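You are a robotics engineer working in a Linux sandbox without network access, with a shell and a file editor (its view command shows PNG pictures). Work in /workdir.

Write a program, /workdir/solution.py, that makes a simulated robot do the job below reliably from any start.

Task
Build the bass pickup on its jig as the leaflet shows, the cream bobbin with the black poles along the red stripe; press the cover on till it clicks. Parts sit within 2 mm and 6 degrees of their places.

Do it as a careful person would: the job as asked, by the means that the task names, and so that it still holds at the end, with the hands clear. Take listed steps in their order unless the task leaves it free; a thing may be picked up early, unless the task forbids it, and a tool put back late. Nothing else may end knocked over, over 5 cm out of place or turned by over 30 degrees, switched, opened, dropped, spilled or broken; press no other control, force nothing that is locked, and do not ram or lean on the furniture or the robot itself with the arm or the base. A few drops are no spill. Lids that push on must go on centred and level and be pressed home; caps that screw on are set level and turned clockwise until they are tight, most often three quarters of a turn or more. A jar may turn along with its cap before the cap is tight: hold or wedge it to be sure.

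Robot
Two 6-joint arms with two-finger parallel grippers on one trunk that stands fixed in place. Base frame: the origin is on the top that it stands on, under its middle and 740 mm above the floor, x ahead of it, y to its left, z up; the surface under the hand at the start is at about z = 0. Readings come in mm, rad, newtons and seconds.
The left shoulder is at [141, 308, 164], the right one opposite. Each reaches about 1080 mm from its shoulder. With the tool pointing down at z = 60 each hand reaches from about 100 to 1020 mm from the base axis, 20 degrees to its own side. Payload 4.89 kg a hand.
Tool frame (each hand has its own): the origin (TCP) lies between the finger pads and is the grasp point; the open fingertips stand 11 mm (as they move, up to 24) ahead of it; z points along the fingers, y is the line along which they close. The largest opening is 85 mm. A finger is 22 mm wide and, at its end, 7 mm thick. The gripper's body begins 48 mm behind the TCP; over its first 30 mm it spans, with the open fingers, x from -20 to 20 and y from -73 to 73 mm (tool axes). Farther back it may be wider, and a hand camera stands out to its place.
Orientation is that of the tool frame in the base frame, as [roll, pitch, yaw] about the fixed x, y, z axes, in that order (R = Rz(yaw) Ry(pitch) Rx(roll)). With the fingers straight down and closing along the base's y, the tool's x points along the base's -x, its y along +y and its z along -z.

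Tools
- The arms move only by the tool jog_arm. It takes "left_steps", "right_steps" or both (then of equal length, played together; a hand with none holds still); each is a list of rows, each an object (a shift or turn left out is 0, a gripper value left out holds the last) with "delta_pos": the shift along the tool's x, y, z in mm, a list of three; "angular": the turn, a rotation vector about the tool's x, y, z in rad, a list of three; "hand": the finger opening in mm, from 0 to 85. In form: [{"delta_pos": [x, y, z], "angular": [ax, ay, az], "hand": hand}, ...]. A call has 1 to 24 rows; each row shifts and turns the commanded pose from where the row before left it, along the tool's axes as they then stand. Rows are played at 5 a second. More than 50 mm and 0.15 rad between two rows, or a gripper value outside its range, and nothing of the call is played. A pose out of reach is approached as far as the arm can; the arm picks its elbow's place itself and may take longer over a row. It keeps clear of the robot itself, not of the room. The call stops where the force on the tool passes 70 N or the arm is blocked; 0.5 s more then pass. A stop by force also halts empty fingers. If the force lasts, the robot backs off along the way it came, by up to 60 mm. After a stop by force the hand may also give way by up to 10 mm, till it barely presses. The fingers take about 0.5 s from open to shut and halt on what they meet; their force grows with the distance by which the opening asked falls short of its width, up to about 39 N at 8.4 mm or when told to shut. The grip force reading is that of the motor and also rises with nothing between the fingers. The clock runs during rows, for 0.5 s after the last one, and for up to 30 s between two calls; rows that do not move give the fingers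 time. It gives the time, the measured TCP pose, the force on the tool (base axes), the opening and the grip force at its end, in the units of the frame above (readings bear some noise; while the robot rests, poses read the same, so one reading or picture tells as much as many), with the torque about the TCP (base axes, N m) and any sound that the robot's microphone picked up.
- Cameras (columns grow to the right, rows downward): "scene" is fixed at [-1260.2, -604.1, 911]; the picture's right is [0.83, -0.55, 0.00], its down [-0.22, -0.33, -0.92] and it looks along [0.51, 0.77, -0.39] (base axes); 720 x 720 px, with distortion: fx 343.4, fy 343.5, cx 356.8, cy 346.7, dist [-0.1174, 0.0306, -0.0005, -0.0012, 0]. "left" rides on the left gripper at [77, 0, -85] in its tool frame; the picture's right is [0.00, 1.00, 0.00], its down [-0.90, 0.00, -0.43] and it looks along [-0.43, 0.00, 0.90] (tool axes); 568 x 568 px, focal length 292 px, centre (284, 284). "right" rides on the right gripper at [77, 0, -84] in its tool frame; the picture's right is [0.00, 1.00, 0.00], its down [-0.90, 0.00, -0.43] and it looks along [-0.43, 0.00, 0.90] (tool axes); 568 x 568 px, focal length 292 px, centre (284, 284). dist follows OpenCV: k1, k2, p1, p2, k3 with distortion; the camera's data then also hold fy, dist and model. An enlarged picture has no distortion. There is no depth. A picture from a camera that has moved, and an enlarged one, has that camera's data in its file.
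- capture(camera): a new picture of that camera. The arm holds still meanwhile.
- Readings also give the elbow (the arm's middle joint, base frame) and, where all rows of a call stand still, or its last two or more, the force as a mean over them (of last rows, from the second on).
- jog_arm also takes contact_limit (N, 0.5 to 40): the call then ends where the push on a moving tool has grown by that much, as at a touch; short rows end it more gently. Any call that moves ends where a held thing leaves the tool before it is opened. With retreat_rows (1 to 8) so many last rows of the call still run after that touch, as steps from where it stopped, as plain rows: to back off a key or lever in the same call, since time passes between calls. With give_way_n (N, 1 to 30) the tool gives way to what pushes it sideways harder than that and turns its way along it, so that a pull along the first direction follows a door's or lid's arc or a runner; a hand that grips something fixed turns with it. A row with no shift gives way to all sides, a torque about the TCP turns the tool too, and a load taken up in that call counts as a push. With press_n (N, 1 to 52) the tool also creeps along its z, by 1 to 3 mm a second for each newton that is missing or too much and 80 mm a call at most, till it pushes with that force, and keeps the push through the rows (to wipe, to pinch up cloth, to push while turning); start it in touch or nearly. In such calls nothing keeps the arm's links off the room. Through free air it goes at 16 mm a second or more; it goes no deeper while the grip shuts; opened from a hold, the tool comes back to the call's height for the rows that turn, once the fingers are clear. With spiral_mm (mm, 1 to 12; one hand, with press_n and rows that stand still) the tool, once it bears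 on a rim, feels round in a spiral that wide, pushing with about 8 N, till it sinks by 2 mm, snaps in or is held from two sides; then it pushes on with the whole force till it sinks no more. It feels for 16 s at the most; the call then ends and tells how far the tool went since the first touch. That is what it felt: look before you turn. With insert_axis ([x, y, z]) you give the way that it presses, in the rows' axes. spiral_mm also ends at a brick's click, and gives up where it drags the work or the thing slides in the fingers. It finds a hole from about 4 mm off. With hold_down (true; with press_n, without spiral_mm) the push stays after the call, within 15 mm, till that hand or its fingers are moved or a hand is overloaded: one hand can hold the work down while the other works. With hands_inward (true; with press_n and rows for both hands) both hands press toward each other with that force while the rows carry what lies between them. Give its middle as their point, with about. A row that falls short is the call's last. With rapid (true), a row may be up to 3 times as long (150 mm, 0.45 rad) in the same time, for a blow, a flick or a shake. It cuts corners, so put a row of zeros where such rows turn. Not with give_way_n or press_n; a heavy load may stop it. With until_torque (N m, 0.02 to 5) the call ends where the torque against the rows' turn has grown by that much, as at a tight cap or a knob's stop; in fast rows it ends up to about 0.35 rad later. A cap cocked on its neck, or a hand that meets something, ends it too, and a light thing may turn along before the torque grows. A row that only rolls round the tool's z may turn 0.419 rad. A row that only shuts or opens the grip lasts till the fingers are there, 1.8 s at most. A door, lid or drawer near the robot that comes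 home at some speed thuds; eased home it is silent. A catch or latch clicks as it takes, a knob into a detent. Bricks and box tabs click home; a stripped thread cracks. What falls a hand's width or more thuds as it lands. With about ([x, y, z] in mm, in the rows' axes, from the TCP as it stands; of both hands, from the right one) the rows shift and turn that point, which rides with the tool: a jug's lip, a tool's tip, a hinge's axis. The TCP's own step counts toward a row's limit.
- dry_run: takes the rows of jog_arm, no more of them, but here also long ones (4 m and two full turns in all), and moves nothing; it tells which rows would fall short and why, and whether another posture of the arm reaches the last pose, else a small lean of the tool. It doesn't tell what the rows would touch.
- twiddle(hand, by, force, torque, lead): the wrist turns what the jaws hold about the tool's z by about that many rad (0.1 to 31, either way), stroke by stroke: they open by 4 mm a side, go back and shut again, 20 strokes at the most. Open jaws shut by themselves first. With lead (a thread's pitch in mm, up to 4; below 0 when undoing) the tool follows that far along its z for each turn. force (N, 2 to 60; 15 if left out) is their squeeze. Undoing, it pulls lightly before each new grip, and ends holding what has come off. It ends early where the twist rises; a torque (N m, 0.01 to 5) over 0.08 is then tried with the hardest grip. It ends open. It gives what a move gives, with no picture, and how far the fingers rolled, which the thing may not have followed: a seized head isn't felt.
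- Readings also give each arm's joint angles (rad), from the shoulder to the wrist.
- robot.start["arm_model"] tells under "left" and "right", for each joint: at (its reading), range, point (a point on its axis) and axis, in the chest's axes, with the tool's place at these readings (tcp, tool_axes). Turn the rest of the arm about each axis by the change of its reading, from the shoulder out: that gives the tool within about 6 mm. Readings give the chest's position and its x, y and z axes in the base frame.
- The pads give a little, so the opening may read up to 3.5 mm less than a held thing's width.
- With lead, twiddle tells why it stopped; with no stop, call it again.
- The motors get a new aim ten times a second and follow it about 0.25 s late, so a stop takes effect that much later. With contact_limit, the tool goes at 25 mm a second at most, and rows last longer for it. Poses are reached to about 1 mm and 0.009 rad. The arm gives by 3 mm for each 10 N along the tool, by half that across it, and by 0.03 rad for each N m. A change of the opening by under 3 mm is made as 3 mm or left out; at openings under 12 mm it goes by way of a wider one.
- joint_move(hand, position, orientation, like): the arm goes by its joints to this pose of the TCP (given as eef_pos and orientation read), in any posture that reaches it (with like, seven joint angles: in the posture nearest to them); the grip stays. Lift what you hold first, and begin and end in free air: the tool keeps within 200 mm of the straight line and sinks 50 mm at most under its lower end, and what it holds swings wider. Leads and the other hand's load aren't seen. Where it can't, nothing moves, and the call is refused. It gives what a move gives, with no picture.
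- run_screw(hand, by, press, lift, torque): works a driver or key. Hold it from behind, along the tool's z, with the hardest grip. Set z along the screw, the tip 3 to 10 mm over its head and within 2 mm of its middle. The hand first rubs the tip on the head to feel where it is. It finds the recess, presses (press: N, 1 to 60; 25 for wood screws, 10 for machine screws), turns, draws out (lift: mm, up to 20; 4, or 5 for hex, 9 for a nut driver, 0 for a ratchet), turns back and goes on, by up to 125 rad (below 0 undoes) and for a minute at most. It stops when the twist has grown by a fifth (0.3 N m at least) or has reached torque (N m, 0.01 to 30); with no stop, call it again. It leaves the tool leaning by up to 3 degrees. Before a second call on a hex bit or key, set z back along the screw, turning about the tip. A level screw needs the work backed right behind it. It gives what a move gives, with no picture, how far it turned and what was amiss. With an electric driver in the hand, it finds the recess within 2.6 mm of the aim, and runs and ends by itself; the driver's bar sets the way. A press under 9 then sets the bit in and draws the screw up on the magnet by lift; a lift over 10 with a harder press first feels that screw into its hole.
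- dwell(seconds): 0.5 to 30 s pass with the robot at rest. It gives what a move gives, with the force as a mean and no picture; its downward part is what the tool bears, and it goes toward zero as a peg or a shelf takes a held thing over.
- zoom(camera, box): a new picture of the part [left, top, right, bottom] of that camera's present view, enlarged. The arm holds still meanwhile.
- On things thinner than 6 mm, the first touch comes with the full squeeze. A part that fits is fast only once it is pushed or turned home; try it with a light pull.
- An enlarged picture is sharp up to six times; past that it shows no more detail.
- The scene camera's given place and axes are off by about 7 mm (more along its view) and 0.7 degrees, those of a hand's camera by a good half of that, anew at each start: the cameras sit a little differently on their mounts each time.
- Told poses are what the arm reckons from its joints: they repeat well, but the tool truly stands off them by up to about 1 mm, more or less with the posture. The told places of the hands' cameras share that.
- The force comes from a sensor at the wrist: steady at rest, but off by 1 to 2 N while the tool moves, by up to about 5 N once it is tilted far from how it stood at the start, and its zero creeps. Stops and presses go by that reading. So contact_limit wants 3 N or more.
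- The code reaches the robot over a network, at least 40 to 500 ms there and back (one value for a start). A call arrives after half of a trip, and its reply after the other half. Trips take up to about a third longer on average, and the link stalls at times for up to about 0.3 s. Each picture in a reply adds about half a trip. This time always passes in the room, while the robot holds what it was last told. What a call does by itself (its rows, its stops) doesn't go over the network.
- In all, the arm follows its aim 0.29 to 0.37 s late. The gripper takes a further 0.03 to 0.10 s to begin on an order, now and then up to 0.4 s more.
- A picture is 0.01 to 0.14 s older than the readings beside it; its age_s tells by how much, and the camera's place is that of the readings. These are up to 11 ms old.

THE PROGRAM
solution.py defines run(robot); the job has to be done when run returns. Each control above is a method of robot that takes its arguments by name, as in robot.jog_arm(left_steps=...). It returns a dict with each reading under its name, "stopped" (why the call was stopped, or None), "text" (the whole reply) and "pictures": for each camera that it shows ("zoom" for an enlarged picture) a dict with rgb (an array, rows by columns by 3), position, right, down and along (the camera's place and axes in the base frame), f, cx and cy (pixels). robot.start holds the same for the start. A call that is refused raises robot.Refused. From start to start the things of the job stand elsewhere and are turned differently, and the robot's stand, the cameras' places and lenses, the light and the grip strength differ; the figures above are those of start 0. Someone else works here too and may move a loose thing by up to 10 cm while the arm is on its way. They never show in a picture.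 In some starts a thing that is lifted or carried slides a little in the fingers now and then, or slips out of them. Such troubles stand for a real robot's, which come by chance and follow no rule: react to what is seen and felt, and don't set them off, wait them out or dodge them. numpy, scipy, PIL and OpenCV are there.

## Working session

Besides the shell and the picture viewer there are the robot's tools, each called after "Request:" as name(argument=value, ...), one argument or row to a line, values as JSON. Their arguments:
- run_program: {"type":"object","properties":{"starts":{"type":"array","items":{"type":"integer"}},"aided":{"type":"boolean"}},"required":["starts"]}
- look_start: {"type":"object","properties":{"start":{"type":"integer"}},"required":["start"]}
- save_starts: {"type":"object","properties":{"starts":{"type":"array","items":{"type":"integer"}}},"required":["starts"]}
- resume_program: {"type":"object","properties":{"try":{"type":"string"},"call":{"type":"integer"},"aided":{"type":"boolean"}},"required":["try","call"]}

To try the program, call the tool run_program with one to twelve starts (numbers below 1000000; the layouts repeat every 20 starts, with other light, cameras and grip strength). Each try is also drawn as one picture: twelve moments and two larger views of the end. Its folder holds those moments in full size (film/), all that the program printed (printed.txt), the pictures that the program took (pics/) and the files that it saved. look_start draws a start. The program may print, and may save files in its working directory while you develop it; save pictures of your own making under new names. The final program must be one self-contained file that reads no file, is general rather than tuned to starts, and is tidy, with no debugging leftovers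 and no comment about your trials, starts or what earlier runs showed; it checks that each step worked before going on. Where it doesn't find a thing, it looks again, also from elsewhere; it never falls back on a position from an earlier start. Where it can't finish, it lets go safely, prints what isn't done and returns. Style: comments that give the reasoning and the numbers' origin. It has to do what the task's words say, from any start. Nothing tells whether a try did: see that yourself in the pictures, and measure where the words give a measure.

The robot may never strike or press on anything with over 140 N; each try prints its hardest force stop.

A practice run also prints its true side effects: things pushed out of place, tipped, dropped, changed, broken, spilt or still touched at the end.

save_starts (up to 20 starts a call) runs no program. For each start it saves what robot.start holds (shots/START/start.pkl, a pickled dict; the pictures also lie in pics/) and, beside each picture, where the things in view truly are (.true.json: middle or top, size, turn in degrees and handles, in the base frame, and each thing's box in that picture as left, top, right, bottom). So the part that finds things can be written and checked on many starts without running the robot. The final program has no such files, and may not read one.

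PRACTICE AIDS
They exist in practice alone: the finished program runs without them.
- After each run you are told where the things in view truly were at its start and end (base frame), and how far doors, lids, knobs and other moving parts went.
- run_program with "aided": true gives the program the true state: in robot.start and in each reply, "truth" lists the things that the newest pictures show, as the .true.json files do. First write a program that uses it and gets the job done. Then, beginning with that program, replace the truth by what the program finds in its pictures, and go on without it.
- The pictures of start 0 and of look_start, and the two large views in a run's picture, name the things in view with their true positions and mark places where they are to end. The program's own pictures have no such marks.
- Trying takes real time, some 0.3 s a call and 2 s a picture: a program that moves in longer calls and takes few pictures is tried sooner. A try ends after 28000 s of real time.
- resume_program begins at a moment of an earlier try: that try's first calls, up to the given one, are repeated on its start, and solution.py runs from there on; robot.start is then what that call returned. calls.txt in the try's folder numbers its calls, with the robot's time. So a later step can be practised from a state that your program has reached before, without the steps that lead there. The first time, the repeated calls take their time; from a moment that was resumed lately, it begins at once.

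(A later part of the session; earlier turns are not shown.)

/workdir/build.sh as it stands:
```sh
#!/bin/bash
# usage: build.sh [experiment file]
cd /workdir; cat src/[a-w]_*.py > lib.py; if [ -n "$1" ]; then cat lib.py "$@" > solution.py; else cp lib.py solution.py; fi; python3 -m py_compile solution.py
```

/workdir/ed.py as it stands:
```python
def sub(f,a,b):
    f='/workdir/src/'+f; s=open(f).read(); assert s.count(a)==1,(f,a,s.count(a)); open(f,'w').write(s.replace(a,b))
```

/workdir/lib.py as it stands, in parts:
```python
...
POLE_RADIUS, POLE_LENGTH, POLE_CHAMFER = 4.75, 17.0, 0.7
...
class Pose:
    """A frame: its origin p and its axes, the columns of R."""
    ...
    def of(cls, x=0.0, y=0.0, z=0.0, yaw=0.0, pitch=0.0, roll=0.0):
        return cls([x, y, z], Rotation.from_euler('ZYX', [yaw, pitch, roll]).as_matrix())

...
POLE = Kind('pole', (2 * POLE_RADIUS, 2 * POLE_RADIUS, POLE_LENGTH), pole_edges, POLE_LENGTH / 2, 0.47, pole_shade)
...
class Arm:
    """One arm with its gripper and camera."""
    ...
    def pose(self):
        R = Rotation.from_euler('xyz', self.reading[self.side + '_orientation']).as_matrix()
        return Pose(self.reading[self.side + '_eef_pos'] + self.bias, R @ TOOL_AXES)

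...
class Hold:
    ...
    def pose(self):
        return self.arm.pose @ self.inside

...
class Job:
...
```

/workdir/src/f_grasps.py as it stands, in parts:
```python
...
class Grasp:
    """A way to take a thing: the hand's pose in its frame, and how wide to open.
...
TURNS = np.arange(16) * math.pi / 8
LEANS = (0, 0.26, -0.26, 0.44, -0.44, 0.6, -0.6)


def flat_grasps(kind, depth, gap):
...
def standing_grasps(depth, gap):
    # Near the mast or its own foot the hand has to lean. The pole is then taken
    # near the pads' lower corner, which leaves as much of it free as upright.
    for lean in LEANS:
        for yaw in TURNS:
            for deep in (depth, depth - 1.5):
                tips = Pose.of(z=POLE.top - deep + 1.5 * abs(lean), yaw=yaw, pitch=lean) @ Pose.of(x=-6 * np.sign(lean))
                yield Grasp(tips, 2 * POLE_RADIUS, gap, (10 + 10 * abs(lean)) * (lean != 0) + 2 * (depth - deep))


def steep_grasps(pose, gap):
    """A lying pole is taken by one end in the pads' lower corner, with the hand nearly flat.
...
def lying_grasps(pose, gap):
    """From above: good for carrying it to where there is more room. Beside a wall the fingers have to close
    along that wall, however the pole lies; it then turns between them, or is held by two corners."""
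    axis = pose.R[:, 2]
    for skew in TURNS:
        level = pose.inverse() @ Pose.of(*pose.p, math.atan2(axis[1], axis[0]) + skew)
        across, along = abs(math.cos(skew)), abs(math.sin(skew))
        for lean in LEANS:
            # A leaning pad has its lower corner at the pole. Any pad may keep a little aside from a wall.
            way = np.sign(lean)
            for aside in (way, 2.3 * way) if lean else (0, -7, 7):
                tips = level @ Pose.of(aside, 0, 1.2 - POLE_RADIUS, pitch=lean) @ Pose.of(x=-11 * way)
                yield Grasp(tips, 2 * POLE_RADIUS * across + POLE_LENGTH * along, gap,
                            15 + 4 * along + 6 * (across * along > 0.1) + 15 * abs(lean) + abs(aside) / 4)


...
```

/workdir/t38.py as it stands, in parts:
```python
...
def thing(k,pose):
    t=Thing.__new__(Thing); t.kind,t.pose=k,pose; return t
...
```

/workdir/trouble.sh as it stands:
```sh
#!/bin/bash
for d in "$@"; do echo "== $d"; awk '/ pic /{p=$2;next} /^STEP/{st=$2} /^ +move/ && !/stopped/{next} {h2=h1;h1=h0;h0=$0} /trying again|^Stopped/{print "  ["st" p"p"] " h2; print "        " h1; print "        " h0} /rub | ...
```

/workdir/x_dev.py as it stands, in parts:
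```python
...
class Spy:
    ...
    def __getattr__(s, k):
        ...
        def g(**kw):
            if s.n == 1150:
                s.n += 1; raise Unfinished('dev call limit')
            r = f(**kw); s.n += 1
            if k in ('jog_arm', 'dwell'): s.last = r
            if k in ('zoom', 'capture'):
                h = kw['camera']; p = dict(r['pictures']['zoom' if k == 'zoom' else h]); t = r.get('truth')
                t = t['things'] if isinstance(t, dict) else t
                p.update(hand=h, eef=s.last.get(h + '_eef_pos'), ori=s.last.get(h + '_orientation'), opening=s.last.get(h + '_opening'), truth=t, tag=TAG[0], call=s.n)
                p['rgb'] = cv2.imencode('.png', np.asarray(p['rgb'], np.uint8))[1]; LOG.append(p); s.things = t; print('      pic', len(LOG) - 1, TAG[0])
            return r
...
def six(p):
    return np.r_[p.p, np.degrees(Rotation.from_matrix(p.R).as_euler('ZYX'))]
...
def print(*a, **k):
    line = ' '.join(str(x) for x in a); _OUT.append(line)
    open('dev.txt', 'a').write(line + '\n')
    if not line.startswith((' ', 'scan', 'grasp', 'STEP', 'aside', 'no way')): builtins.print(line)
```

Request:
run_program(
  starts=[72,73,74,75,76,77,78,79,83,90,91,92],
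  aided=true,
)

```text
start 72: the program ran to its end; ended at 869 s after 559 calls; force stops 0; side effects: none; picture: runs/027_start72/film.png
truly, at the start (base frame, mm): brass baseplate middle [360.0, 125.0, 22.0], turned -90.0 degrees; cream wound bobbin middle [340.0, -30.0, 16.0], turned -93.0 degrees; black pole piece middle [404.0, 212.0, 5.0], turned 179.0 degrees; black wound bobbin middle [405.0, -78.0, 16.0], turned 101.0 degrees; silver pole piece middle [373.0, -324.0, 9.0], turned -132.0 degrees; pickup cover middle [394.0, -246.0, 12.0], turned -170.0 degrees; leaflet middle [555.0, -30.0, 133.0], turned -90.0 degrees; drum tension gauge middle [810.0, 160.0, 112.0], turned -90.0 degrees; drum key middle [779.0, 299.0, 66.0], turned -70.0 degrees; board wiper middle [800.0, -100.0, 75.0], turned -10.0 degrees; blue parts board middle [285.0, -30.0, 9.0], turned -90.0 degrees; pickup jig middle [255.0, -30.0, 23.0], turned -90.0 degrees
truly, at the end (base frame, mm): brass baseplate middle [255.0, -30.0, 34.0], turned -90.0 degrees; cream wound bobbin middle [243.0, -30.0, 39.0], turned -90.0 degrees; black pole piece middle [243.0, -39.0, 41.0], turned -26.0 degrees; black pole piece middle [243.0, -58.0, 41.0], turned 123.0 degrees; black pole piece middle [243.0, -1.0, 41.0], turned 100.0 degrees; black pole piece middle [243.0, -20.0, 41.0], turned -45.0 degrees; black wound bobbin middle [267.0, -30.0, 39.0], turned -91.0 degrees; silver pole piece middle [267.0, -20.0, 41.0], turned 75.0 degrees; silver pole piece middle [267.0, -2.0, 41.0], turned 33.0 degrees; silver pole piece middle [267.0, -40.0, 41.0], turned 169.0 degrees; silver pole piece middle [267.0, -58.0, 41.0], turned -36.0 degrees; pickup cover middle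 [255.0, -30.0, 43.0], turned -91.0 degrees
The pickup is built.

start 73: the program ran to its end; ended at 621 s after 464 calls; force stops 0; side effects: none; picture: runs/027_start73/film.png
truly, at the start (base frame, mm): brass baseplate middle [310.0, 125.0, 22.0], turned -90.0 degrees; cream wound bobbin middle [317.0, -85.0, 16.0], turned -53.0 degrees; black wound bobbin middle [373.0, -246.0, 16.0], turned -78.0 degrees; pickup cover middle [310.0, -185.0, 14.0], turned -94.0 degrees; leaflet middle [513.0, -35.0, 133.0], turned -91.0 degrees; board wiper middle [750.0, -100.0, 75.0], turned -10.0 degrees; drum tension gauge middle [760.0, 160.0, 112.0], turned -90.0 degrees; drum key middle [729.0, 299.0, 66.0], turned -70.0 degrees
truly, at the end (base frame, mm): brass baseplate middle [206.0, -30.0, 34.0], turned -90.0 degrees; cream wound bobbin middle [194.0, -30.0, 39.0], turned -90.0 degrees; black pole piece middle [194.0, -40.0, 41.0], turned -57.0 degrees; black pole piece middle [194.0, -21.0, 41.0], turned -58.0 degrees; black pole piece middle [194.0, -2.0, 41.0], turned 100.0 degrees; black pole piece middle [194.0, -59.0, 41.0], turned 12.0 degrees; black wound bobbin middle [217.0, -30.0, 39.0], turned -90.0 degrees; silver pole piece middle [217.0, -59.0, 41.0], turned -152.0 degrees; silver pole piece middle [217.0, -40.0, 41.0], turned -32.0 degrees; silver pole piece middle [217.0, -21.0, 41.0], turned 33.0 degrees; silver pole piece middle [217.0, -2.0, 41.0], turned 52.0 degrees; pickup cover middle [206.0, -30.0, 43.0], turned -90.0 degrees
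The pickup is built.

start 74: the program ran to its end; ended at 685 s after 510 calls; force stops 0; side effects: none; picture: runs/027_start74/film.png
truly, at the start (base frame, mm): brass baseplate middle [410.0, 125.0, 22.0], turned -90.0 degrees; cream wound bobbin middle [477.0, 48.0, 16.0], turned 89.0 degrees; black pole piece middle [310.0, 64.0, 18.0], turned -147.0 degrees; black pole piece middle [454.0, 251.0, 9.0], turned 106.0 degrees; black wound bobbin middle [431.0, -29.0, 16.0], turned -87.0 degrees; silver pole piece middle [361.0, -175.0, 18.0], turned -23.0 degrees; silver pole piece middle [452.0, -324.0, 9.0], turned -52.0 degrees; pickup cover middle [434.0, -189.0, 14.0], turned 145.0 degrees; leaflet middle [608.0, -55.0, 133.0], turned -89.0 degrees; board wiper middle [850.0, -100.0, 75.0], turned -10.0 degrees; drum key middle [829.0, 299.0, 66.0], turned -70.0 degrees; drum tension gauge middle [860.0, 160.0, 112.0], turned -90.0 degrees
truly, at the end (base frame, mm): brass baseplate middle [305.0, -30.0, 34.0], turned -90.0 degrees; cream wound bobbin middle [294.0, -30.0, 39.0], turned -90.0 degrees; black pole piece middle [294.0, -39.0, 41.0], turned 56.0 degrees; black pole piece middle [294.0, -1.0, 41.0], turned -124.0 degrees; black pole piece middle [294.0, -20.0, 41.0], turned 79.0 degrees; black pole piece middle [294.0, -58.0, 41.0], turned 12.0 degrees; black wound bobbin middle [317.0, -30.0, 39.0], turned -90.0 degrees; silver pole piece middle [317.0, -1.0, 41.0], turned -79.0 degrees; silver pole piece middle [317.0, -39.0, 41.0], turned 44.0 degrees; silver pole piece middle [317.0, -20.0, 41.0], turned 51.0 degrees; silver pole piece middle [317.0, -58.0, 41.0], turned 32.0 degrees; pickup cover middle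 [305.0, -30.0, 43.0], turned 90.0 degrees
stopped in row 5 (right hand): the held thing left the tool; the commanded pose is now the measured one; trying again
there is no room to take the pole; trying again
The pickup is built.

start 75: the program ran to its end; ended at 691 s after 542 calls; force stops 0; side effects: none; picture: runs/027_start75/film.png
truly, at the start (base frame, mm): brass baseplate middle [410.0, 225.0, 22.0], turned -90.0 degrees; cream wound bobbin middle [401.0, 19.0, 16.0], turned 175.0 degrees; black pole piece middle [268.0, -137.0, 18.0], turned 151.0 degrees; black pole piece middle [280.0, 273.0, 18.0], turned 39.0 degrees; black wound bobbin middle [473.0, 36.0, 16.0], turned -87.0 degrees; silver pole piece middle [348.0, -214.0, 9.0], turned 5.0 degrees; silver pole piece middle [352.0, -181.0, 9.0], turned 98.0 degrees; pickup cover middle [444.0, -71.0, 14.0], turned -139.0 degrees; leaflet middle [608.0, 61.0, 133.0], turned -91.0 degrees; drum key middle [829.0, 399.0, 66.0], turned -70.0 degrees; pickup jig middle [305.0, 70.0, 23.0], turned -90.0 degrees; blue parts board middle [335.0, 70.0, 9.0], turned -90.0 degrees; drum tension gauge middle [860.0, 260.0, 112.0], turned -90.0 degrees; glockenspiel middle [890.0, 700.0, 80.0], turned -90.0 degrees
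truly, at the end (base frame, mm): brass baseplate middle [305.0, 70.0, 34.0], turned -90.0 degrees; cream wound bobbin middle [294.0, 70.0, 39.0], turned -90.0 degrees; black pole piece middle [294.0, 98.0, 41.0], turned -142.0 degrees; black pole piece middle [294.0, 79.0, 41.0], turned -56.0 degrees; black pole piece middle [294.0, 41.0, 41.0], turned 136.0 degrees; black pole piece middle [293.0, 60.0, 41.0], turned -78.0 degrees; black wound bobbin middle [317.0, 70.0, 39.0], turned -90.0 degrees; silver pole piece middle [316.0, 80.0, 41.0], turned 55.0 degrees; silver pole piece middle [317.0, 42.0, 41.0], turned 77.0 degrees; silver pole piece middle [317.0, 98.0, 41.0], turned -34.0 degrees; silver pole piece middle [317.0, 61.0, 41.0], turned 55.0 degrees; pickup cover middle [305.0, 70.0, 43.0], turned 90.0 degrees
The pickup is built.

start 76: the program ran to its end; ended at 547 s after 380 calls; force stops 0; side effects: none; picture: runs/027_start76/film.png
truly, at the start (base frame, mm): brass baseplate middle [360.0, 175.0, 22.0], turned -90.0 degrees; cream wound bobbin middle [340.0, 20.0, 16.0], turned -93.0 degrees; black pole piece middle [316.0, 181.0, 18.0], turned 113.0 degrees; black pole piece middle [308.0, 143.0, 18.0], turned 54.0 degrees; black wound bobbin middle [388.0, -74.0, 16.0], turned 133.0 degrees; pickup cover middle [371.0, -176.0, 14.0], turned -89.0 degrees; leaflet middle [561.0, 33.0, 133.0], turned -89.0 degrees; board wiper middle [800.0, -50.0, 75.0], turned -10.0 degrees; drum key middle [779.0, 349.0, 66.0], turned -70.0 degrees; drum tension gauge middle [810.0, 210.0, 112.0], turned -90.0 degrees; blue parts board middle [285.0, 20.0, 9.0], turned -90.0 degrees; pickup jig middle [255.0, 20.0, 23.0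], turned -90.0 degrees
truly, at the end (base frame, mm): brass baseplate middle [255.0, 20.0, 34.0], turned -90.0 degrees; cream wound bobbin middle [243.0, 21.0, 39.0], turned -90.0 degrees; black pole piece middle [141.0, -126.0, 18.0], turned 74.0 degrees; black pole piece middle [274.0, 95.0, 18.0], turned 148.0 degrees; black pole piece middle [211.0, 277.0, 9.0], turned -139.0 degrees; black pole piece middle [244.0, 49.0, 41.0], turned 101.0 degrees; black wound bobbin middle [267.0, 21.0, 39.0], turned -90.0 degrees; silver pole piece middle [267.0, 49.0, 41.0], turned 3.0 degrees; silver pole piece middle [267.0, -8.0, 41.0], turned -12.0 degrees; silver pole piece middle [267.0, 11.0, 41.0], turned 110.0 degrees; silver pole piece middle [267.0, 30.0, 41.0], turned -166.0 degrees; pickup cover middle [371.0, -176.0, 14.0], turned -89.0 degrees
stopped in row 11 (right hand): the held thing left the tool; the commanded pose is now the measured one; trying again
stopped in row 7 (right hand): the held thing left the tool; the commanded pose is now the measured one; trying again
there is no room to take the pole; trying again
there is no room to take the pole; trying again
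there is no room to take the pole; trying again
there is no room to take the pole; trying again
there is no room to take the pole; trying again
there is no room to take the pole; trying again
there is no room to take the pole; trying again
there is no room to take the pole; trying again
Stopped: there is no room to take the pole
Not done: black pole, black pole, black pole, cover

start 77: the program ran to its end; ended at 788 s after 622 calls; force stops 0; side effects: none; picture: runs/027_start77/film.png
truly, at the start (base frame, mm): brass baseplate middle [360.0, 175.0, 22.0], turned -90.0 degrees; cream wound bobbin middle [340.0, 20.0, 16.0], turned -93.0 degrees; black pole piece middle [283.0, 119.0, 18.0], turned 109.0 degrees; black wound bobbin middle [406.0, 31.0, 16.0], turned 48.0 degrees; silver pole piece middle [293.0, -256.0, 9.0], turned 54.0 degrees; silver pole piece middle [302.0, -222.0, 5.0], turned 176.0 degrees; pickup cover middle [370.0, -95.0, 14.0], turned -120.0 degrees; leaflet middle [563.0, 20.0, 133.0], turned -92.0 degrees; drum key middle [779.0, 349.0, 66.0], turned -70.0 degrees; blue parts board middle [285.0, 20.0, 9.0], turned -90.0 degrees; pickup jig middle [255.0, 20.0, 23.0], turned -90.0 degrees; drum tension gauge middle [810.0, 210.0, 112.0], turned -90.0 degrees; board wiper middle [800.0, -50.0, 75.0], turned -10.0 degrees; glockenspiel middle [840.0, 650.0, 80.0], turned -90.0 degrees
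truly, at the end (base frame, mm): brass baseplate middle [255.0, 19.0, 34.0], turned -90.0 degrees; cream wound bobbin middle [244.0, 19.0, 39.0], turned -90.0 degrees; black pole piece middle [243.0, 29.0, 41.0], turned 102.0 degrees; black pole piece middle [243.0, -9.0, 41.0], turned -80.0 degrees; black pole piece middle [243.0, 9.0, 41.0], turned -98.0 degrees; black pole piece middle [243.0, 48.0, 41.0], turned 151.0 degrees; black wound bobbin middle [267.0, 19.0, 39.0], turned -90.0 degrees; silver pole piece middle [267.0, 29.0, 41.0], turned 169.0 degrees; silver pole piece middle [267.0, -10.0, 41.0], turned 145.0 degrees; silver pole piece middle [267.0, 48.0, 41.0], turned 26.0 degrees; silver pole piece middle [267.0, 10.0, 41.0], turned -102.0 degrees; pickup cover middle [255.0, 19.0, 43.0], turned -90.0 degrees
the bobbin is no longer where it was; trying again
The pickup is built.

start 78: the program ran to its end; ended at 785 s after 459 calls; force stops 0; side effects: none; picture: runs/027_start78/film.png
truly, at the start (base frame, mm): brass baseplate middle [360.0, 175.0, 22.0], turned -90.0 degrees; cream wound bobbin middle [340.0, 20.0, 16.0], turned -93.0 degrees; black wound bobbin middle [428.0, 36.0, 16.0], turned -93.0 degrees; pickup cover middle [404.0, -134.0, 14.0], turned -113.0 degrees; drum tension gauge middle [810.0, 210.0, 112.0], turned -90.0 degrees; drum key middle [779.0, 349.0, 66.0], turned -70.0 degrees; leaflet middle [555.0, 20.0, 133.0], turned -90.0 degrees; board wiper middle [800.0, -50.0, 75.0], turned -10.0 degrees
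truly, at the end (base frame, mm): brass baseplate middle [255.0, 20.0, 34.0], turned -90.0 degrees; cream wound bobbin middle [244.0, 20.0, 39.0], turned -90.0 degrees; black pole piece middle [244.0, 30.0, 41.0], turned -81.0 degrees; black pole piece middle [244.0, 11.0, 41.0], turned 22.0 degrees; black pole piece middle [244.0, 49.0, 41.0], turned 146.0 degrees; black pole piece middle [244.0, -8.0, 41.0], turned -57.0 degrees; black wound bobbin middle [267.0, 20.0, 39.0], turned -90.0 degrees; silver pole piece middle [267.0, 11.0, 41.0], turned -169.0 degrees; silver pole piece middle [267.0, 49.0, 41.0], turned -59.0 degrees; silver pole piece middle [267.0, -8.0, 41.0], turned -169.0 degrees; silver pole piece middle [267.0, 30.0, 41.0], turned -10.0 degrees; pickup cover middle [255.0, 20.0, 43.0], turned -90.0 degrees
the bobbin is no longer where it was; trying again
The pickup is built.

start 79: the program ran to its end; ended at 746 s after 498 calls; force stops 0; side effects: none; picture: runs/027_start79/film.png
truly, at the start (base frame, mm): brass baseplate middle [410.0, 175.0, 22.0], turned -90.0 degrees; cream wound bobbin middle [394.0, 58.0, 16.0], turned 76.0 degrees; black pole piece middle [356.0, 161.0, 18.0], turned -36.0 degrees; black wound bobbin middle [443.0, -42.0, 16.0], turned 48.0 degrees; silver pole piece middle [358.0, -70.0, 18.0], turned 85.0 degrees; pickup cover middle [374.0, -187.0, 14.0], turned 104.0 degrees; drum key middle [829.0, 349.0, 66.0], turned -70.0 degrees; leaflet middle [603.0, 11.0, 133.0], turned -89.0 degrees; drum tension gauge middle [860.0, 210.0, 112.0], turned -90.0 degrees; glockenspiel middle [890.0, 650.0, 80.0], turned -90.0 degrees; board wiper middle [850.0, -50.0, 75.0], turned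 -10.0 degrees; blue parts board middle [335.0, 20.0, 9.0], turned -90.0 degrees; pickup jig middle [305.0, 20.0, 23.0], turned -90.0 degrees
truly, at the end (base frame, mm): brass baseplate middle [306.0, 20.0, 34.0], turned -90.0 degrees; cream wound bobbin middle [294.0, 20.0, 39.0], turned -90.0 degrees; black pole piece middle [294.0, 29.0, 41.0], turned 11.0 degrees; black pole piece middle [294.0, 49.0, 41.0], turned 11.0 degrees; black pole piece middle [294.0, 10.0, 41.0], turned -41.0 degrees; black pole piece middle [294.0, -9.0, 41.0], turned -162.0 degrees; black wound bobbin middle [317.0, 20.0, 39.0], turned -90.0 degrees; silver pole piece middle [317.0, 48.0, 41.0], turned 34.0 degrees; silver pole piece middle [317.0, 10.0, 41.0], turned -103.0 degrees; silver pole piece middle [317.0, -9.0, 41.0], turned 34.0 degrees; silver pole piece middle [317.0, 29.0, 41.0], turned 169.0 degrees; pickup cover middle [306.0, 20.0, 43.0], turned 90.0 degrees
The pickup is built.

start 83: the program ran to its end; ended at 852 s after 640 calls; force stops 0; side effects: none; picture: runs/027_start83/film.png
truly, at the start (base frame, mm): brass baseplate middle [310.0, 225.0, 22.0], turned -90.0 degrees; cream wound bobbin middle [346.0, -27.0, 16.0], turned 21.0 degrees; black wound bobbin middle [373.0, 89.0, 16.0], turned -92.0 degrees; pickup cover middle [287.0, -139.0, 14.0], turned 174.0 degrees; leaflet middle [508.0, 79.0, 133.0], turned -89.0 degrees; drum key middle [729.0, 399.0, 66.0], turned -70.0 degrees; board wiper middle [750.0, 0.0, 75.0], turned -10.0 degrees; blue parts board middle [235.0, 70.0, 9.0], turned -90.0 degrees; pickup jig middle [205.0, 70.0, 23.0], turned -90.0 degrees; drum tension gauge middle [760.0, 260.0, 112.0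], turned -90.0 degrees
truly, at the end (base frame, mm): brass baseplate middle [205.0, 69.0, 34.0], turned -90.0 degrees; cream wound bobbin middle [193.0, 69.0, 39.0], turned -90.0 degrees; black pole piece middle [194.0, 41.0, 41.0], turned -93.0 degrees; black pole piece middle [193.0, 98.0, 41.0], turned -9.0 degrees; black pole piece middle [193.0, 79.0, 41.0], turned -12.0 degrees; black pole piece middle [193.0, 60.0, 41.0], turned 146.0 degrees; black wound bobbin middle [217.0, 70.0, 39.0], turned -90.0 degrees; silver pole piece middle [217.0, 60.0, 41.0], turned -31.0 degrees; silver pole piece middle [217.0, 41.0, 41.0], turned -12.0 degrees; silver pole piece middle [217.0, 79.0, 41.0], turned -12.0 degrees; silver pole piece middle [217.0, 98.0, 41.0], turned 144.0 degrees; pickup cover middle [205.0, 69.0, 43.0], turned 90.0 degrees
The pickup is built.

start 90: the program ran to its end; ended at 846 s after 549 calls; force stops 0; side effects: none; picture: runs/027_start90/film.png
truly, at the start (base frame, mm): brass baseplate middle [360.0, 225.0, 22.0], turned -90.0 degrees; cream wound bobbin middle [340.0, 70.0, 16.0], turned -93.0 degrees; black pole piece middle [300.0, 273.0, 18.0], turned 51.0 degrees; black pole piece middle [285.0, -37.0, 18.0], turned -61.0 degrees; black wound bobbin middle [390.0, 70.0, 16.0], turned -87.0 degrees; silver pole piece middle [315.0, -27.0, 18.0], turned -107.0 degrees; pickup cover middle [329.0, -115.0, 14.0], turned -136.0 degrees; leaflet middle [564.0, 97.0, 133.0], turned -88.0 degrees; blue parts board middle [285.0, 70.0, 9.0], turned -90.0 degrees; pickup jig middle [255.0, 70.0, 23.0], turned -90.0 degrees; drum key middle [779.0, 399.0, 66.0], turned -70.0 degrees; drum tension gauge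 middle [810.0, 260.0, 112.0], turned -90.0 degrees; glockenspiel middle [840.0, 700.0, 80.0], turned -90.0 degrees
truly, at the end (base frame, mm): brass baseplate middle [255.0, 70.0, 34.0], turned -90.0 degrees; cream wound bobbin middle [244.0, 70.0, 39.0], turned -90.0 degrees; black pole piece middle [244.0, 79.0, 41.0], turned 149.0 degrees; black pole piece middle [244.0, 60.0, 41.0], turned -36.0 degrees; black pole piece middle [244.0, 41.0, 41.0], turned 13.0 degrees; black pole piece middle [243.0, 98.0, 41.0], turned -12.0 degrees; black wound bobbin middle [267.0, 70.0, 39.0], turned -90.0 degrees; silver pole piece middle [268.0, 41.0, 41.0], turned -94.0 degrees; silver pole piece middle [267.0, 79.0, 41.0], turned -123.0 degrees; silver pole piece middle [267.0, 60.0, 41.0], turned 57.0 degrees; silver pole piece middle [267.0, 98.0, 41.0], turned -106.0 degrees; pickup cover middle [255.0, 70.0, 43.0], turned -90.0 degrees
The pickup is built.

start 91: the program ran to its end; ended at 673 s after 648 calls; force stops 0; side effects: none; picture: runs/027_start91/film.png
truly, at the start (base frame, mm): brass baseplate middle [310.0, 175.0, 22.0], turned -90.0 degrees; cream wound bobbin middle [371.0, 126.0, 16.0], turned -98.0 degrees; black pole piece middle [349.0, 294.0, 9.0], turned -50.0 degrees; black wound bobbin middle [340.0, 20.0, 16.0], turned -87.0 degrees; silver pole piece middle [323.0, -209.0, 18.0], turned 6.0 degrees; silver pole piece middle [284.0, -231.0, 9.0], turned 60.0 degrees; pickup cover middle [334.0, -114.0, 14.0], turned -170.0 degrees; leaflet middle [505.0, 20.0, 133.0], turned -90.0 degrees; drum key middle [729.0, 349.0, 66.0], turned -70.0 degrees; blue parts board middle [235.0, 20.0, 9.0], turned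 -90.0 degrees; pickup jig middle [205.0, 20.0, 23.0], turned -90.0 degrees; drum tension gauge middle [760.0, 210.0, 112.0], turned -90.0 degrees
truly, at the end (base frame, mm): brass baseplate middle [206.0, 20.0, 34.0], turned -90.0 degrees; cream wound bobbin middle [194.0, 20.0, 39.0], turned -90.0 degrees; black pole piece middle [194.0, 10.0, 41.0], turned -13.0 degrees; black pole piece middle [194.0, -9.0, 41.0], turned -147.0 degrees; black pole piece middle [194.0, 49.0, 41.0], turned -113.0 degrees; black pole piece middle [194.0, 30.0, 41.0], turned 107.0 degrees; black wound bobbin middle [218.0, 20.0, 39.0], turned -90.0 degrees; silver pole piece middle [217.0, 49.0, 41.0], turned -25.0 degrees; silver pole piece middle [218.0, 11.0, 41.0], turned 77.0 degrees; silver pole piece middle [218.0, 29.0, 41.0], turned 31.0 degrees; silver pole piece middle [218.0, -9.0, 41.0], turned 126.0 degrees; pickup cover middle [206.0, 20.0, 43.0], turned 90.0 degrees
the bobbin is no longer where it was; trying again
The pickup is built.

start 92: the program ran to its end; ended at 672 s after 545 calls; force stops 0; side effects: none; picture: runs/027_start92/film.png
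truly, at the start (base frame, mm): brass baseplate middle [360.0, 125.0, 22.0], turned -90.0 degrees; cream wound bobbin middle [340.0, -30.0, 16.0], turned -93.0 degrees; black pole piece middle [75.0, -40.0, 9.0], turned -92.0 degrees; black pole piece middle [404.0, 212.0, 5.0], turned 179.0 degrees; black pole piece middle [156.0, -110.0, 18.0], turned 52.0 degrees; black pole piece middle [301.0, 148.0, 18.0], turned -89.0 degrees; black wound bobbin middle [405.0, -78.0, 16.0], turned 101.0 degrees; silver pole piece middle [155.0, 122.0, 18.0], turned 51.0 degrees; silver pole piece middle [285.0, -182.0, 18.0], turned -32.0 degrees; silver pole piece middle [373.0, -324.0, 9.0], turned -132.0 degrees; pickup cover middle [394.0, -246.0, 12.0], turned -170.0 degrees; leaflet middle [555.0, -30.0, 133.0], turned -90.0 degrees; drum tension gauge middle [810.0, 160.0, 112.0], turned -90.0 degrees; drum key middle [779.0, 299.0, 66.0], turned -70.0 degrees; board wiper middle [800.0, -100.0, 75.0], turned -10.0 degrees; blue parts board middle [285.0, -30.0, 9.0], turned -90.0 degrees
truly, at the end (base frame, mm): brass baseplate middle [255.0, -29.0, 34.0], turned -90.0 degrees; cream wound bobbin middle [243.0, -29.0, 39.0], turned -90.0 degrees; black pole piece middle [243.0, -39.0, 41.0], turned -29.0 degrees; black pole piece middle [243.0, -57.0, 41.0], turned 79.0 degrees; black pole piece middle [244.0, -1.0, 41.0], turned 99.0 degrees; black pole piece middle [243.0, -20.0, 41.0], turned -44.0 degrees; black wound bobbin middle [267.0, -29.0, 39.0], turned -90.0 degrees; silver pole piece middle [267.0, -20.0, 41.0], turned 78.0 degrees; silver pole piece middle [267.0, -1.0, 41.0], turned 32.0 degrees; silver pole piece middle [267.0, -39.0, 41.0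], turned 168.0 degrees; silver pole piece middle [267.0, -58.0, 41.0], turned -39.0 degrees; pickup cover middle [255.0, -29.0, 43.0], turned -90.0 degrees
The pickup is built.
```

```bash
cd /workdir && ./trouble.sh 027_start76 027_start74 | head -90; grep -n -A70 'STEP 8' runs/027_start76/dev.txt | grep -v '  move \[' | grep -v ' pic ' | cut -c1-170 | head -90
```

```text
== 027_start76
  [2 p47]    at grasp [-0.33 -0.06  0.32  0.01 -0.02  0.09] [ 0.1 -0.1  0.3]
              move [0. 0. 0.] [0. 0. 0.] stopped in row 11 (right hand): the held thing left the tool; the commanded pose is now the measured one
        stopped in row 11 (right hand): the held thing left the tool; the commanded pose is now the measured one; trying again
  [8 p91]    at grasp [-0.24  0.39 -0.5   0.13 -0.12 -0.09] [ 0.3 -0.4  0.8]
              move [0. 0. 0.] [0. 0. 0.] stopped in row 7 (right hand): the held thing left the tool; the commanded pose is now the measured one
        stopped in row 7 (right hand): the held thing left the tool; the commanded pose is now the measured one; trying again
  [8 p94] scan right [276.91  37.92 190.     0.     0.     0.  ] ['pole']
           pole 0.49 0.63 [273.1   93.94  17.5    0.    -0.    -0.  ] -1.63
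        there is no room to take the pole; trying again
  [8 p97] scan right [303.1   93.94 190.     0.     0.     0.  ] ['pole']
           pole 0.48 0.67 [272.89  94.72  17.5    0.    -0.01  -0.  ] -0.47
        there is no room to take the pole; trying again
  [8 p100] scan right [302.89  94.72 190.     0.     0.     0.  ] ['pole']
           pole 0.47 0.62 [272.66  94.31  17.5    0.     0.    -0.01] -0.46
        there is no room to take the pole; trying again
  [8 p110] scan right [272.66 124.31 190.    90.     0.     0.  ] ['pole']
           pole 0.50 0.68 [273.12  93.88  17.5   -0.    -0.     0.  ] -1.68
        there is no room to take the pole; trying again
  [8 p113] scan right [303.12  93.88 190.     0.     0.     0.  ] ['pole']
           pole 0.46 0.68 [272.96  94.53  17.5    0.    -0.    -0.01] -0.54
        there is no room to take the pole; trying again
  [8 p116] scan right [302.96  94.53 190.     0.     0.     0.  ] ['pole']
           pole 0.47 0.70 [273.21  94.79  17.5    0.    -0.01  -0.01] -0.69
        there is no room to take the pole; trying again
  [8 p119] scan right [303.21  94.79 190.     0.     0.     0.  ] ['pole']
           pole 0.49 0.69 [273.22  94.79  17.5   -0.    -0.     0.  ] -0.67
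        there is no room to take the pole; trying again
  [8 p122] scan right [303.22  94.79 190.     0.     0.     0.  ] ['pole']
           pole 0.49 0.67 [273.24  94.77  17.5   -0.    -0.    -0.  ] -0.55
        there is no room to take the pole; trying again
  [8 p122]    pole 0.49 0.67 [273.24  94.77  17.5   -0.    -0.    -0.  ] -0.55
        there is no room to take the pole; trying again
        Stopped: there is no room to take the pole
== 027_start74
  [2 p46]    at grasp [ 0.14  0.05 -0.34  0.42  0.27  0.32] [0.  0.2 0.3]
              move [0. 0. 0.] [0. 0. 0.] stopped in row 5 (right hand): the held thing left the tool; the commanded pose is now the measured one
        stopped in row 5 (right hand): the held thing left the tool; the commanded pose is now the measured one; trying again
  [6 p74]    proud -0.4 [0.9846153846153847, 0.975609756097561] False
        STEP 6 silver pole 335.3
        there is no room to take the pole; trying again
378:STEP 8 black pole 465.2
380-grasp right [313.96 180.23  43.77  45.     0.    -0.  ] 0.0
382-   again pole 0.84 [315.53 180.27  17.5   -0.     0.     0.  ] by [ 1.58  0.04 -0.  ] -1.47
385-   again pole 0.90 [315.68 180.1   17.5    0.     0.     0.  ] by [ 0.15 -0.18 -0.  ] -1.61
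387-   at grasp [-0.24  0.39 -0.5   0.13 -0.12 -0.09] [ 0.3 -0.4  0.8]
390-stopped in row 7 (right hand): the held thing left the tool; the commanded pose is now the measured one; trying again
391:STEP 8 black pole 480.8
393-scan right [276.91  37.92 190.     0.     0.     0.  ] ['pole']
397-   pole 0.49 0.63 [273.1   93.94  17.5    0.    -0.    -0.  ] -1.63
398-there is no room to take the pole; trying again
399:STEP 8 black pole 484.7
401-scan right [303.1   93.94 190.     0.     0.     0.  ] ['pole']
405-   pole 0.48 0.67 [272.89  94.72  17.5    0.    -0.01  -0.  ] -0.47
406-there is no room to take the pole; trying again
407:STEP 8 black pole 490.8
409-scan right [302.89  94.72 190.     0.     0.     0.  ] ['pole']
413-   pole 0.47 0.62 [272.66  94.31  17.5    0.     0.    -0.01] -0.46
414-there is no room to take the pole; trying again
415:STEP 8 black pole 496.7
417-scan right [302.66  94.31 190.     0.     0.     0.  ] ['pole']
421-   pole 0.48 0.61 [273.2   94.45  17.5    0.    -0.     0.01] -0.48
423-   pole 0.37 0.32 [287.28  90.82  13.75   0.69  90.     0.58] -0.43
425-   pole 0.34 0.26 [222.08  90.76  17.5    0.    -0.     0.  ] 0.05
427-   pole 0.32 0.22 [215.83 256.66   8.5    0.    -0.     0.01] 1.99
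429-   pole 0.31 0.21 [268.46  79.43  33.75 -90.2   90.   179.47] 1.70
431-scan right [272.66 124.31 190.    90.     0.     0.  ] ['pole']
435-   pole 0.50 0.68 [273.12  93.88  17.5   -0.    -0.     0.  ] -1.68
436-there is no room to take the pole; trying again
437:STEP 8 black pole 512.8
439-scan right [303.12  93.88 190.     0.     0.     0.  ] ['pole']
443-   pole 0.46 0.68 [272.96  94.53  17.5    0.    -0.    -0.01] -0.54
444-there is no room to take the pole; trying again
445:STEP 8 black pole 520.5
447-scan right [302.96  94.53 190.     0.     0.     0.  ] ['pole']
451-   pole 0.47 0.70 [273.21  94.79  17.5    0.    -0.01  -0.01] -0.69
452-there is no room to take the pole; trying again
453:STEP 8 black pole 526.3
455-scan right [303.21  94.79 190.     0.     0.     0.  ] ['pole']
459-   pole 0.49 0.69 [273.22  94.79  17.5   -0.    -0.     0.  ] -0.67
460-there is no room to take the pole; trying again
461:STEP 8 black pole 532.2
463-scan right [303.22  94.79 190.     0.     0.     0.  ] ['pole']
467-   pole 0.49 0.67 [273.24  94.77  17.5   -0.    -0.    -0.  ] -0.55
468-there is no room to take the pole; trying again
469-Stopped: there is no room to take the pole
471-Not done: black pole, black pole, black pole, cover
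```

View /workdir/runs/027_start76/film.png

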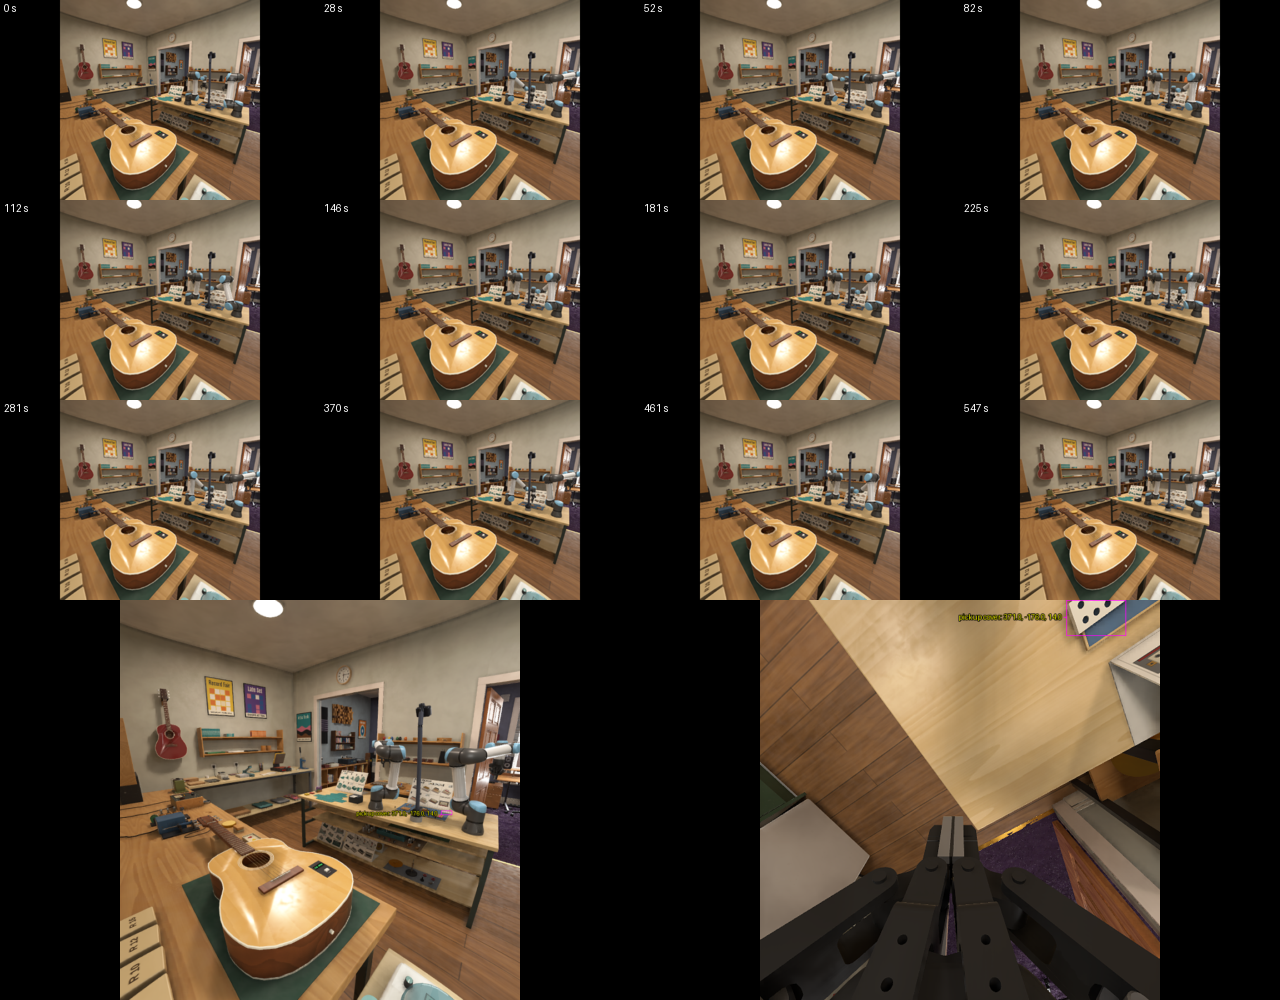

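```bash
cd /workdir && cat > t40.py <<'E'
import re,glob,numpy as np
n=0
for d in sorted(glob.glob('runs/02[01347]*')+glob.glob('runs/017*')+glob.glob('runs/02[89]*')+glob.glob('runs/03*')):
    try: L=open(d+'/dev.txt').read().split('\n')
    except: continue
    n+=1; jig=None
    for i,l in enumerate(L):
        if l.startswith('   jig'): jig=l.split('[')[1].split()[:2]
        if 'trying again' in l and ('left the tool' in l or 'slipped' in l):
            k=max(j for j in range(i) if 'at grasp' in L[j]); g=[x for x in L[:k] if x.startswith('grasp')][-1]; st=[x for x in L[:k] if x.startswith('STEP')][-1]
            moves=sum('move' in x for x in L[k:i]); nxt=[x for x in L[i:i+25] if re.match(r'   (pole|bobbin|cover|baseplate|touch) ',x)][:1]
            print(d[5:],st.split()[1:3],'moves',moves,l[11:17],'from',np.round(np.array(g.split('[')[1].split()[:2],float)),'jig',jig,re.sub(r' +',' ',nxt[0])[:75] if nxt else '')
print(n)
E
python3 t40.py
```

```text
021_start47 ['0', 'baseplate'] moves 2 row 10 from [409. 176.] jig None  touch -1.4
021_start48 ['2', 'black'] moves 1 row 5  from [442.  71.] jig ['305.97', '71.02']  bobbin 0.78 0.95 [441.84 71.37 8.97 93.54 -0. 0.02]
021_start49 ['1', 'cream'] moves 24 row 11 from [291.  69.] jig ['303.04', '70.74']  bobbin 0.87 1.00 [ 323.56 -150.14 11.69 85.99 0.7 -1.27]
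021_start53 ['2', 'black'] moves 2 row 5  from [ 372. -245.] jig ['203.9', '-29.03']  bobbin 0.75 0.98 [ 365.76 -191.37 8.96 91.35 -0.02 0.03]
023_start56 ['0', 'baseplate'] moves 1 row 5  from [361. 160.] jig None  baseplate 0.52 0.94 [359.86 172.85 17.04 90.77 -0. 0.02]
023_start57 ['2', 'black'] moves 2 row 4  from [407.  33.] jig ['253.88', '21.25']  bobbin 0.75 0.80 [402.52 32.19 8.98 45.7 0.02 0. ]
024_start63 ['4', 'silver'] moves 2 row 3  from [100.  16.] jig ['204.14', '70.23']  pole 0.74 0.84 [106.22 15.85 17.5 0. 0.02 -0. ] 0.8801544308662415
027_start74 ['2', 'black'] moves 1 row 5  from [431. -30.] jig ['305.18', '-31.19']  bobbin 0.81 0.82 [431.26 -30.15 8.99 93.71 -0. 0. ]
027_start76 ['2', 'black'] moves 2 row 11 from [385. -75.] jig ['254.41', '19.28']  bobbin 0.77 0.99 [347.14 -90.24 8.97 12.07 0.02 0.02]
027_start76 ['8', 'black'] moves 2 row 7  from [314. 180.] jig ['254.43', '19.16']  pole 0.49 0.63 [273.1 93.94 17.5 0. -0. -0. ] -1.63
45
```

```bash
cd /workdir && cat > e1.py <<'E'
from ed import sub
sub('f_grasps.py', "for aside in (way, 2.3 * way) if lean else (0, -7, 7):", "for aside in (way, 2.3 * way) if lean else ASIDES:")
sub('f_grasps.py', "LEANS = (0, 0.26, -0.26, 0.44, -0.44, 0.6, -0.6)\n", "LEANS = (0, 0.26, -0.26, 0.44, -0.44, 0.6, -0.6)\nASIDES = (0, -6, 6, -8.5, 8.5)      # along the pads; with the last they clear a wall that a pole touches by 2 mm\n")
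sub('f_grasps.py', '''                tips = Pose.of(z=POLE.top - deep + 1.5 * abs(lean), yaw=yaw, pitch=lean) @ Pose.of(x=-6 * np.sign(lean))
                yield Grasp(tips, 2 * POLE_RADIUS, gap, (10 + 10 * abs(lean)) * (lean != 0) + 2 * (depth - deep))
''', '''                tips = Pose.of(z=POLE.top - deep + 1.5 * abs(lean), yaw=yaw, pitch=lean)
                for aside in [-6 * np.sign(lean)] if lean else ASIDES:
                    yield Grasp(tips @ Pose.of(x=aside), 2 * POLE_RADIUS, gap,
                                abs(aside) + (4 + 10 * abs(lean)) * (lean != 0) + 2 * (depth - deep))
''')
E
python3 e1.py && cat > x_drop.py <<'E'


# ---- dev only: let go of parts on purpose
import random
CHANCE = {'baseplate': .5, 'bobbin': .6, 'pole': .3, 'cover': .5}
_carry, _play = Job.carry, Arm.play
DROP = [None]; DROPPED = set()
def carry(self, pose):
    n = len(self.built)
    if n not in DROPPED and np.linalg.norm((pose.p - self.jig.p)[:2]) < 45:
        DROPPED.add(n)
        if random.random() < CHANCE[self.hold.thing.kind.name]: DROP[0] = self.hold
    try: return _carry(self, pose)
    finally: DROP[0] = None
def play(self, rows, **o):
    hold, DROP[0] = DROP[0], None
    if not hold: return _play(self, rows, **o)
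    k = random.randrange(len(rows) // 3, len(rows) - 1)
    rows = [dict(r) for r in rows[:k + 2]]; rows[k]['hand'] = min(85., hold.width + 12)
    _play(self, rows); _play(self, [{'hand': 0.}])
    print('DROP', hold.thing.kind.name, 'row', k, six(hold.pose)[:3])
    self.reading['stopped'] = 'let go on purpose'
    return self.reading['stopped']
Job.carry, Arm.play = carry, play
E
sed -i 's/s.n == 1150/s.n == 1700/' x_dev.py; ./build.sh x_dev.py x_drop.py
```

```text
(no output)
```

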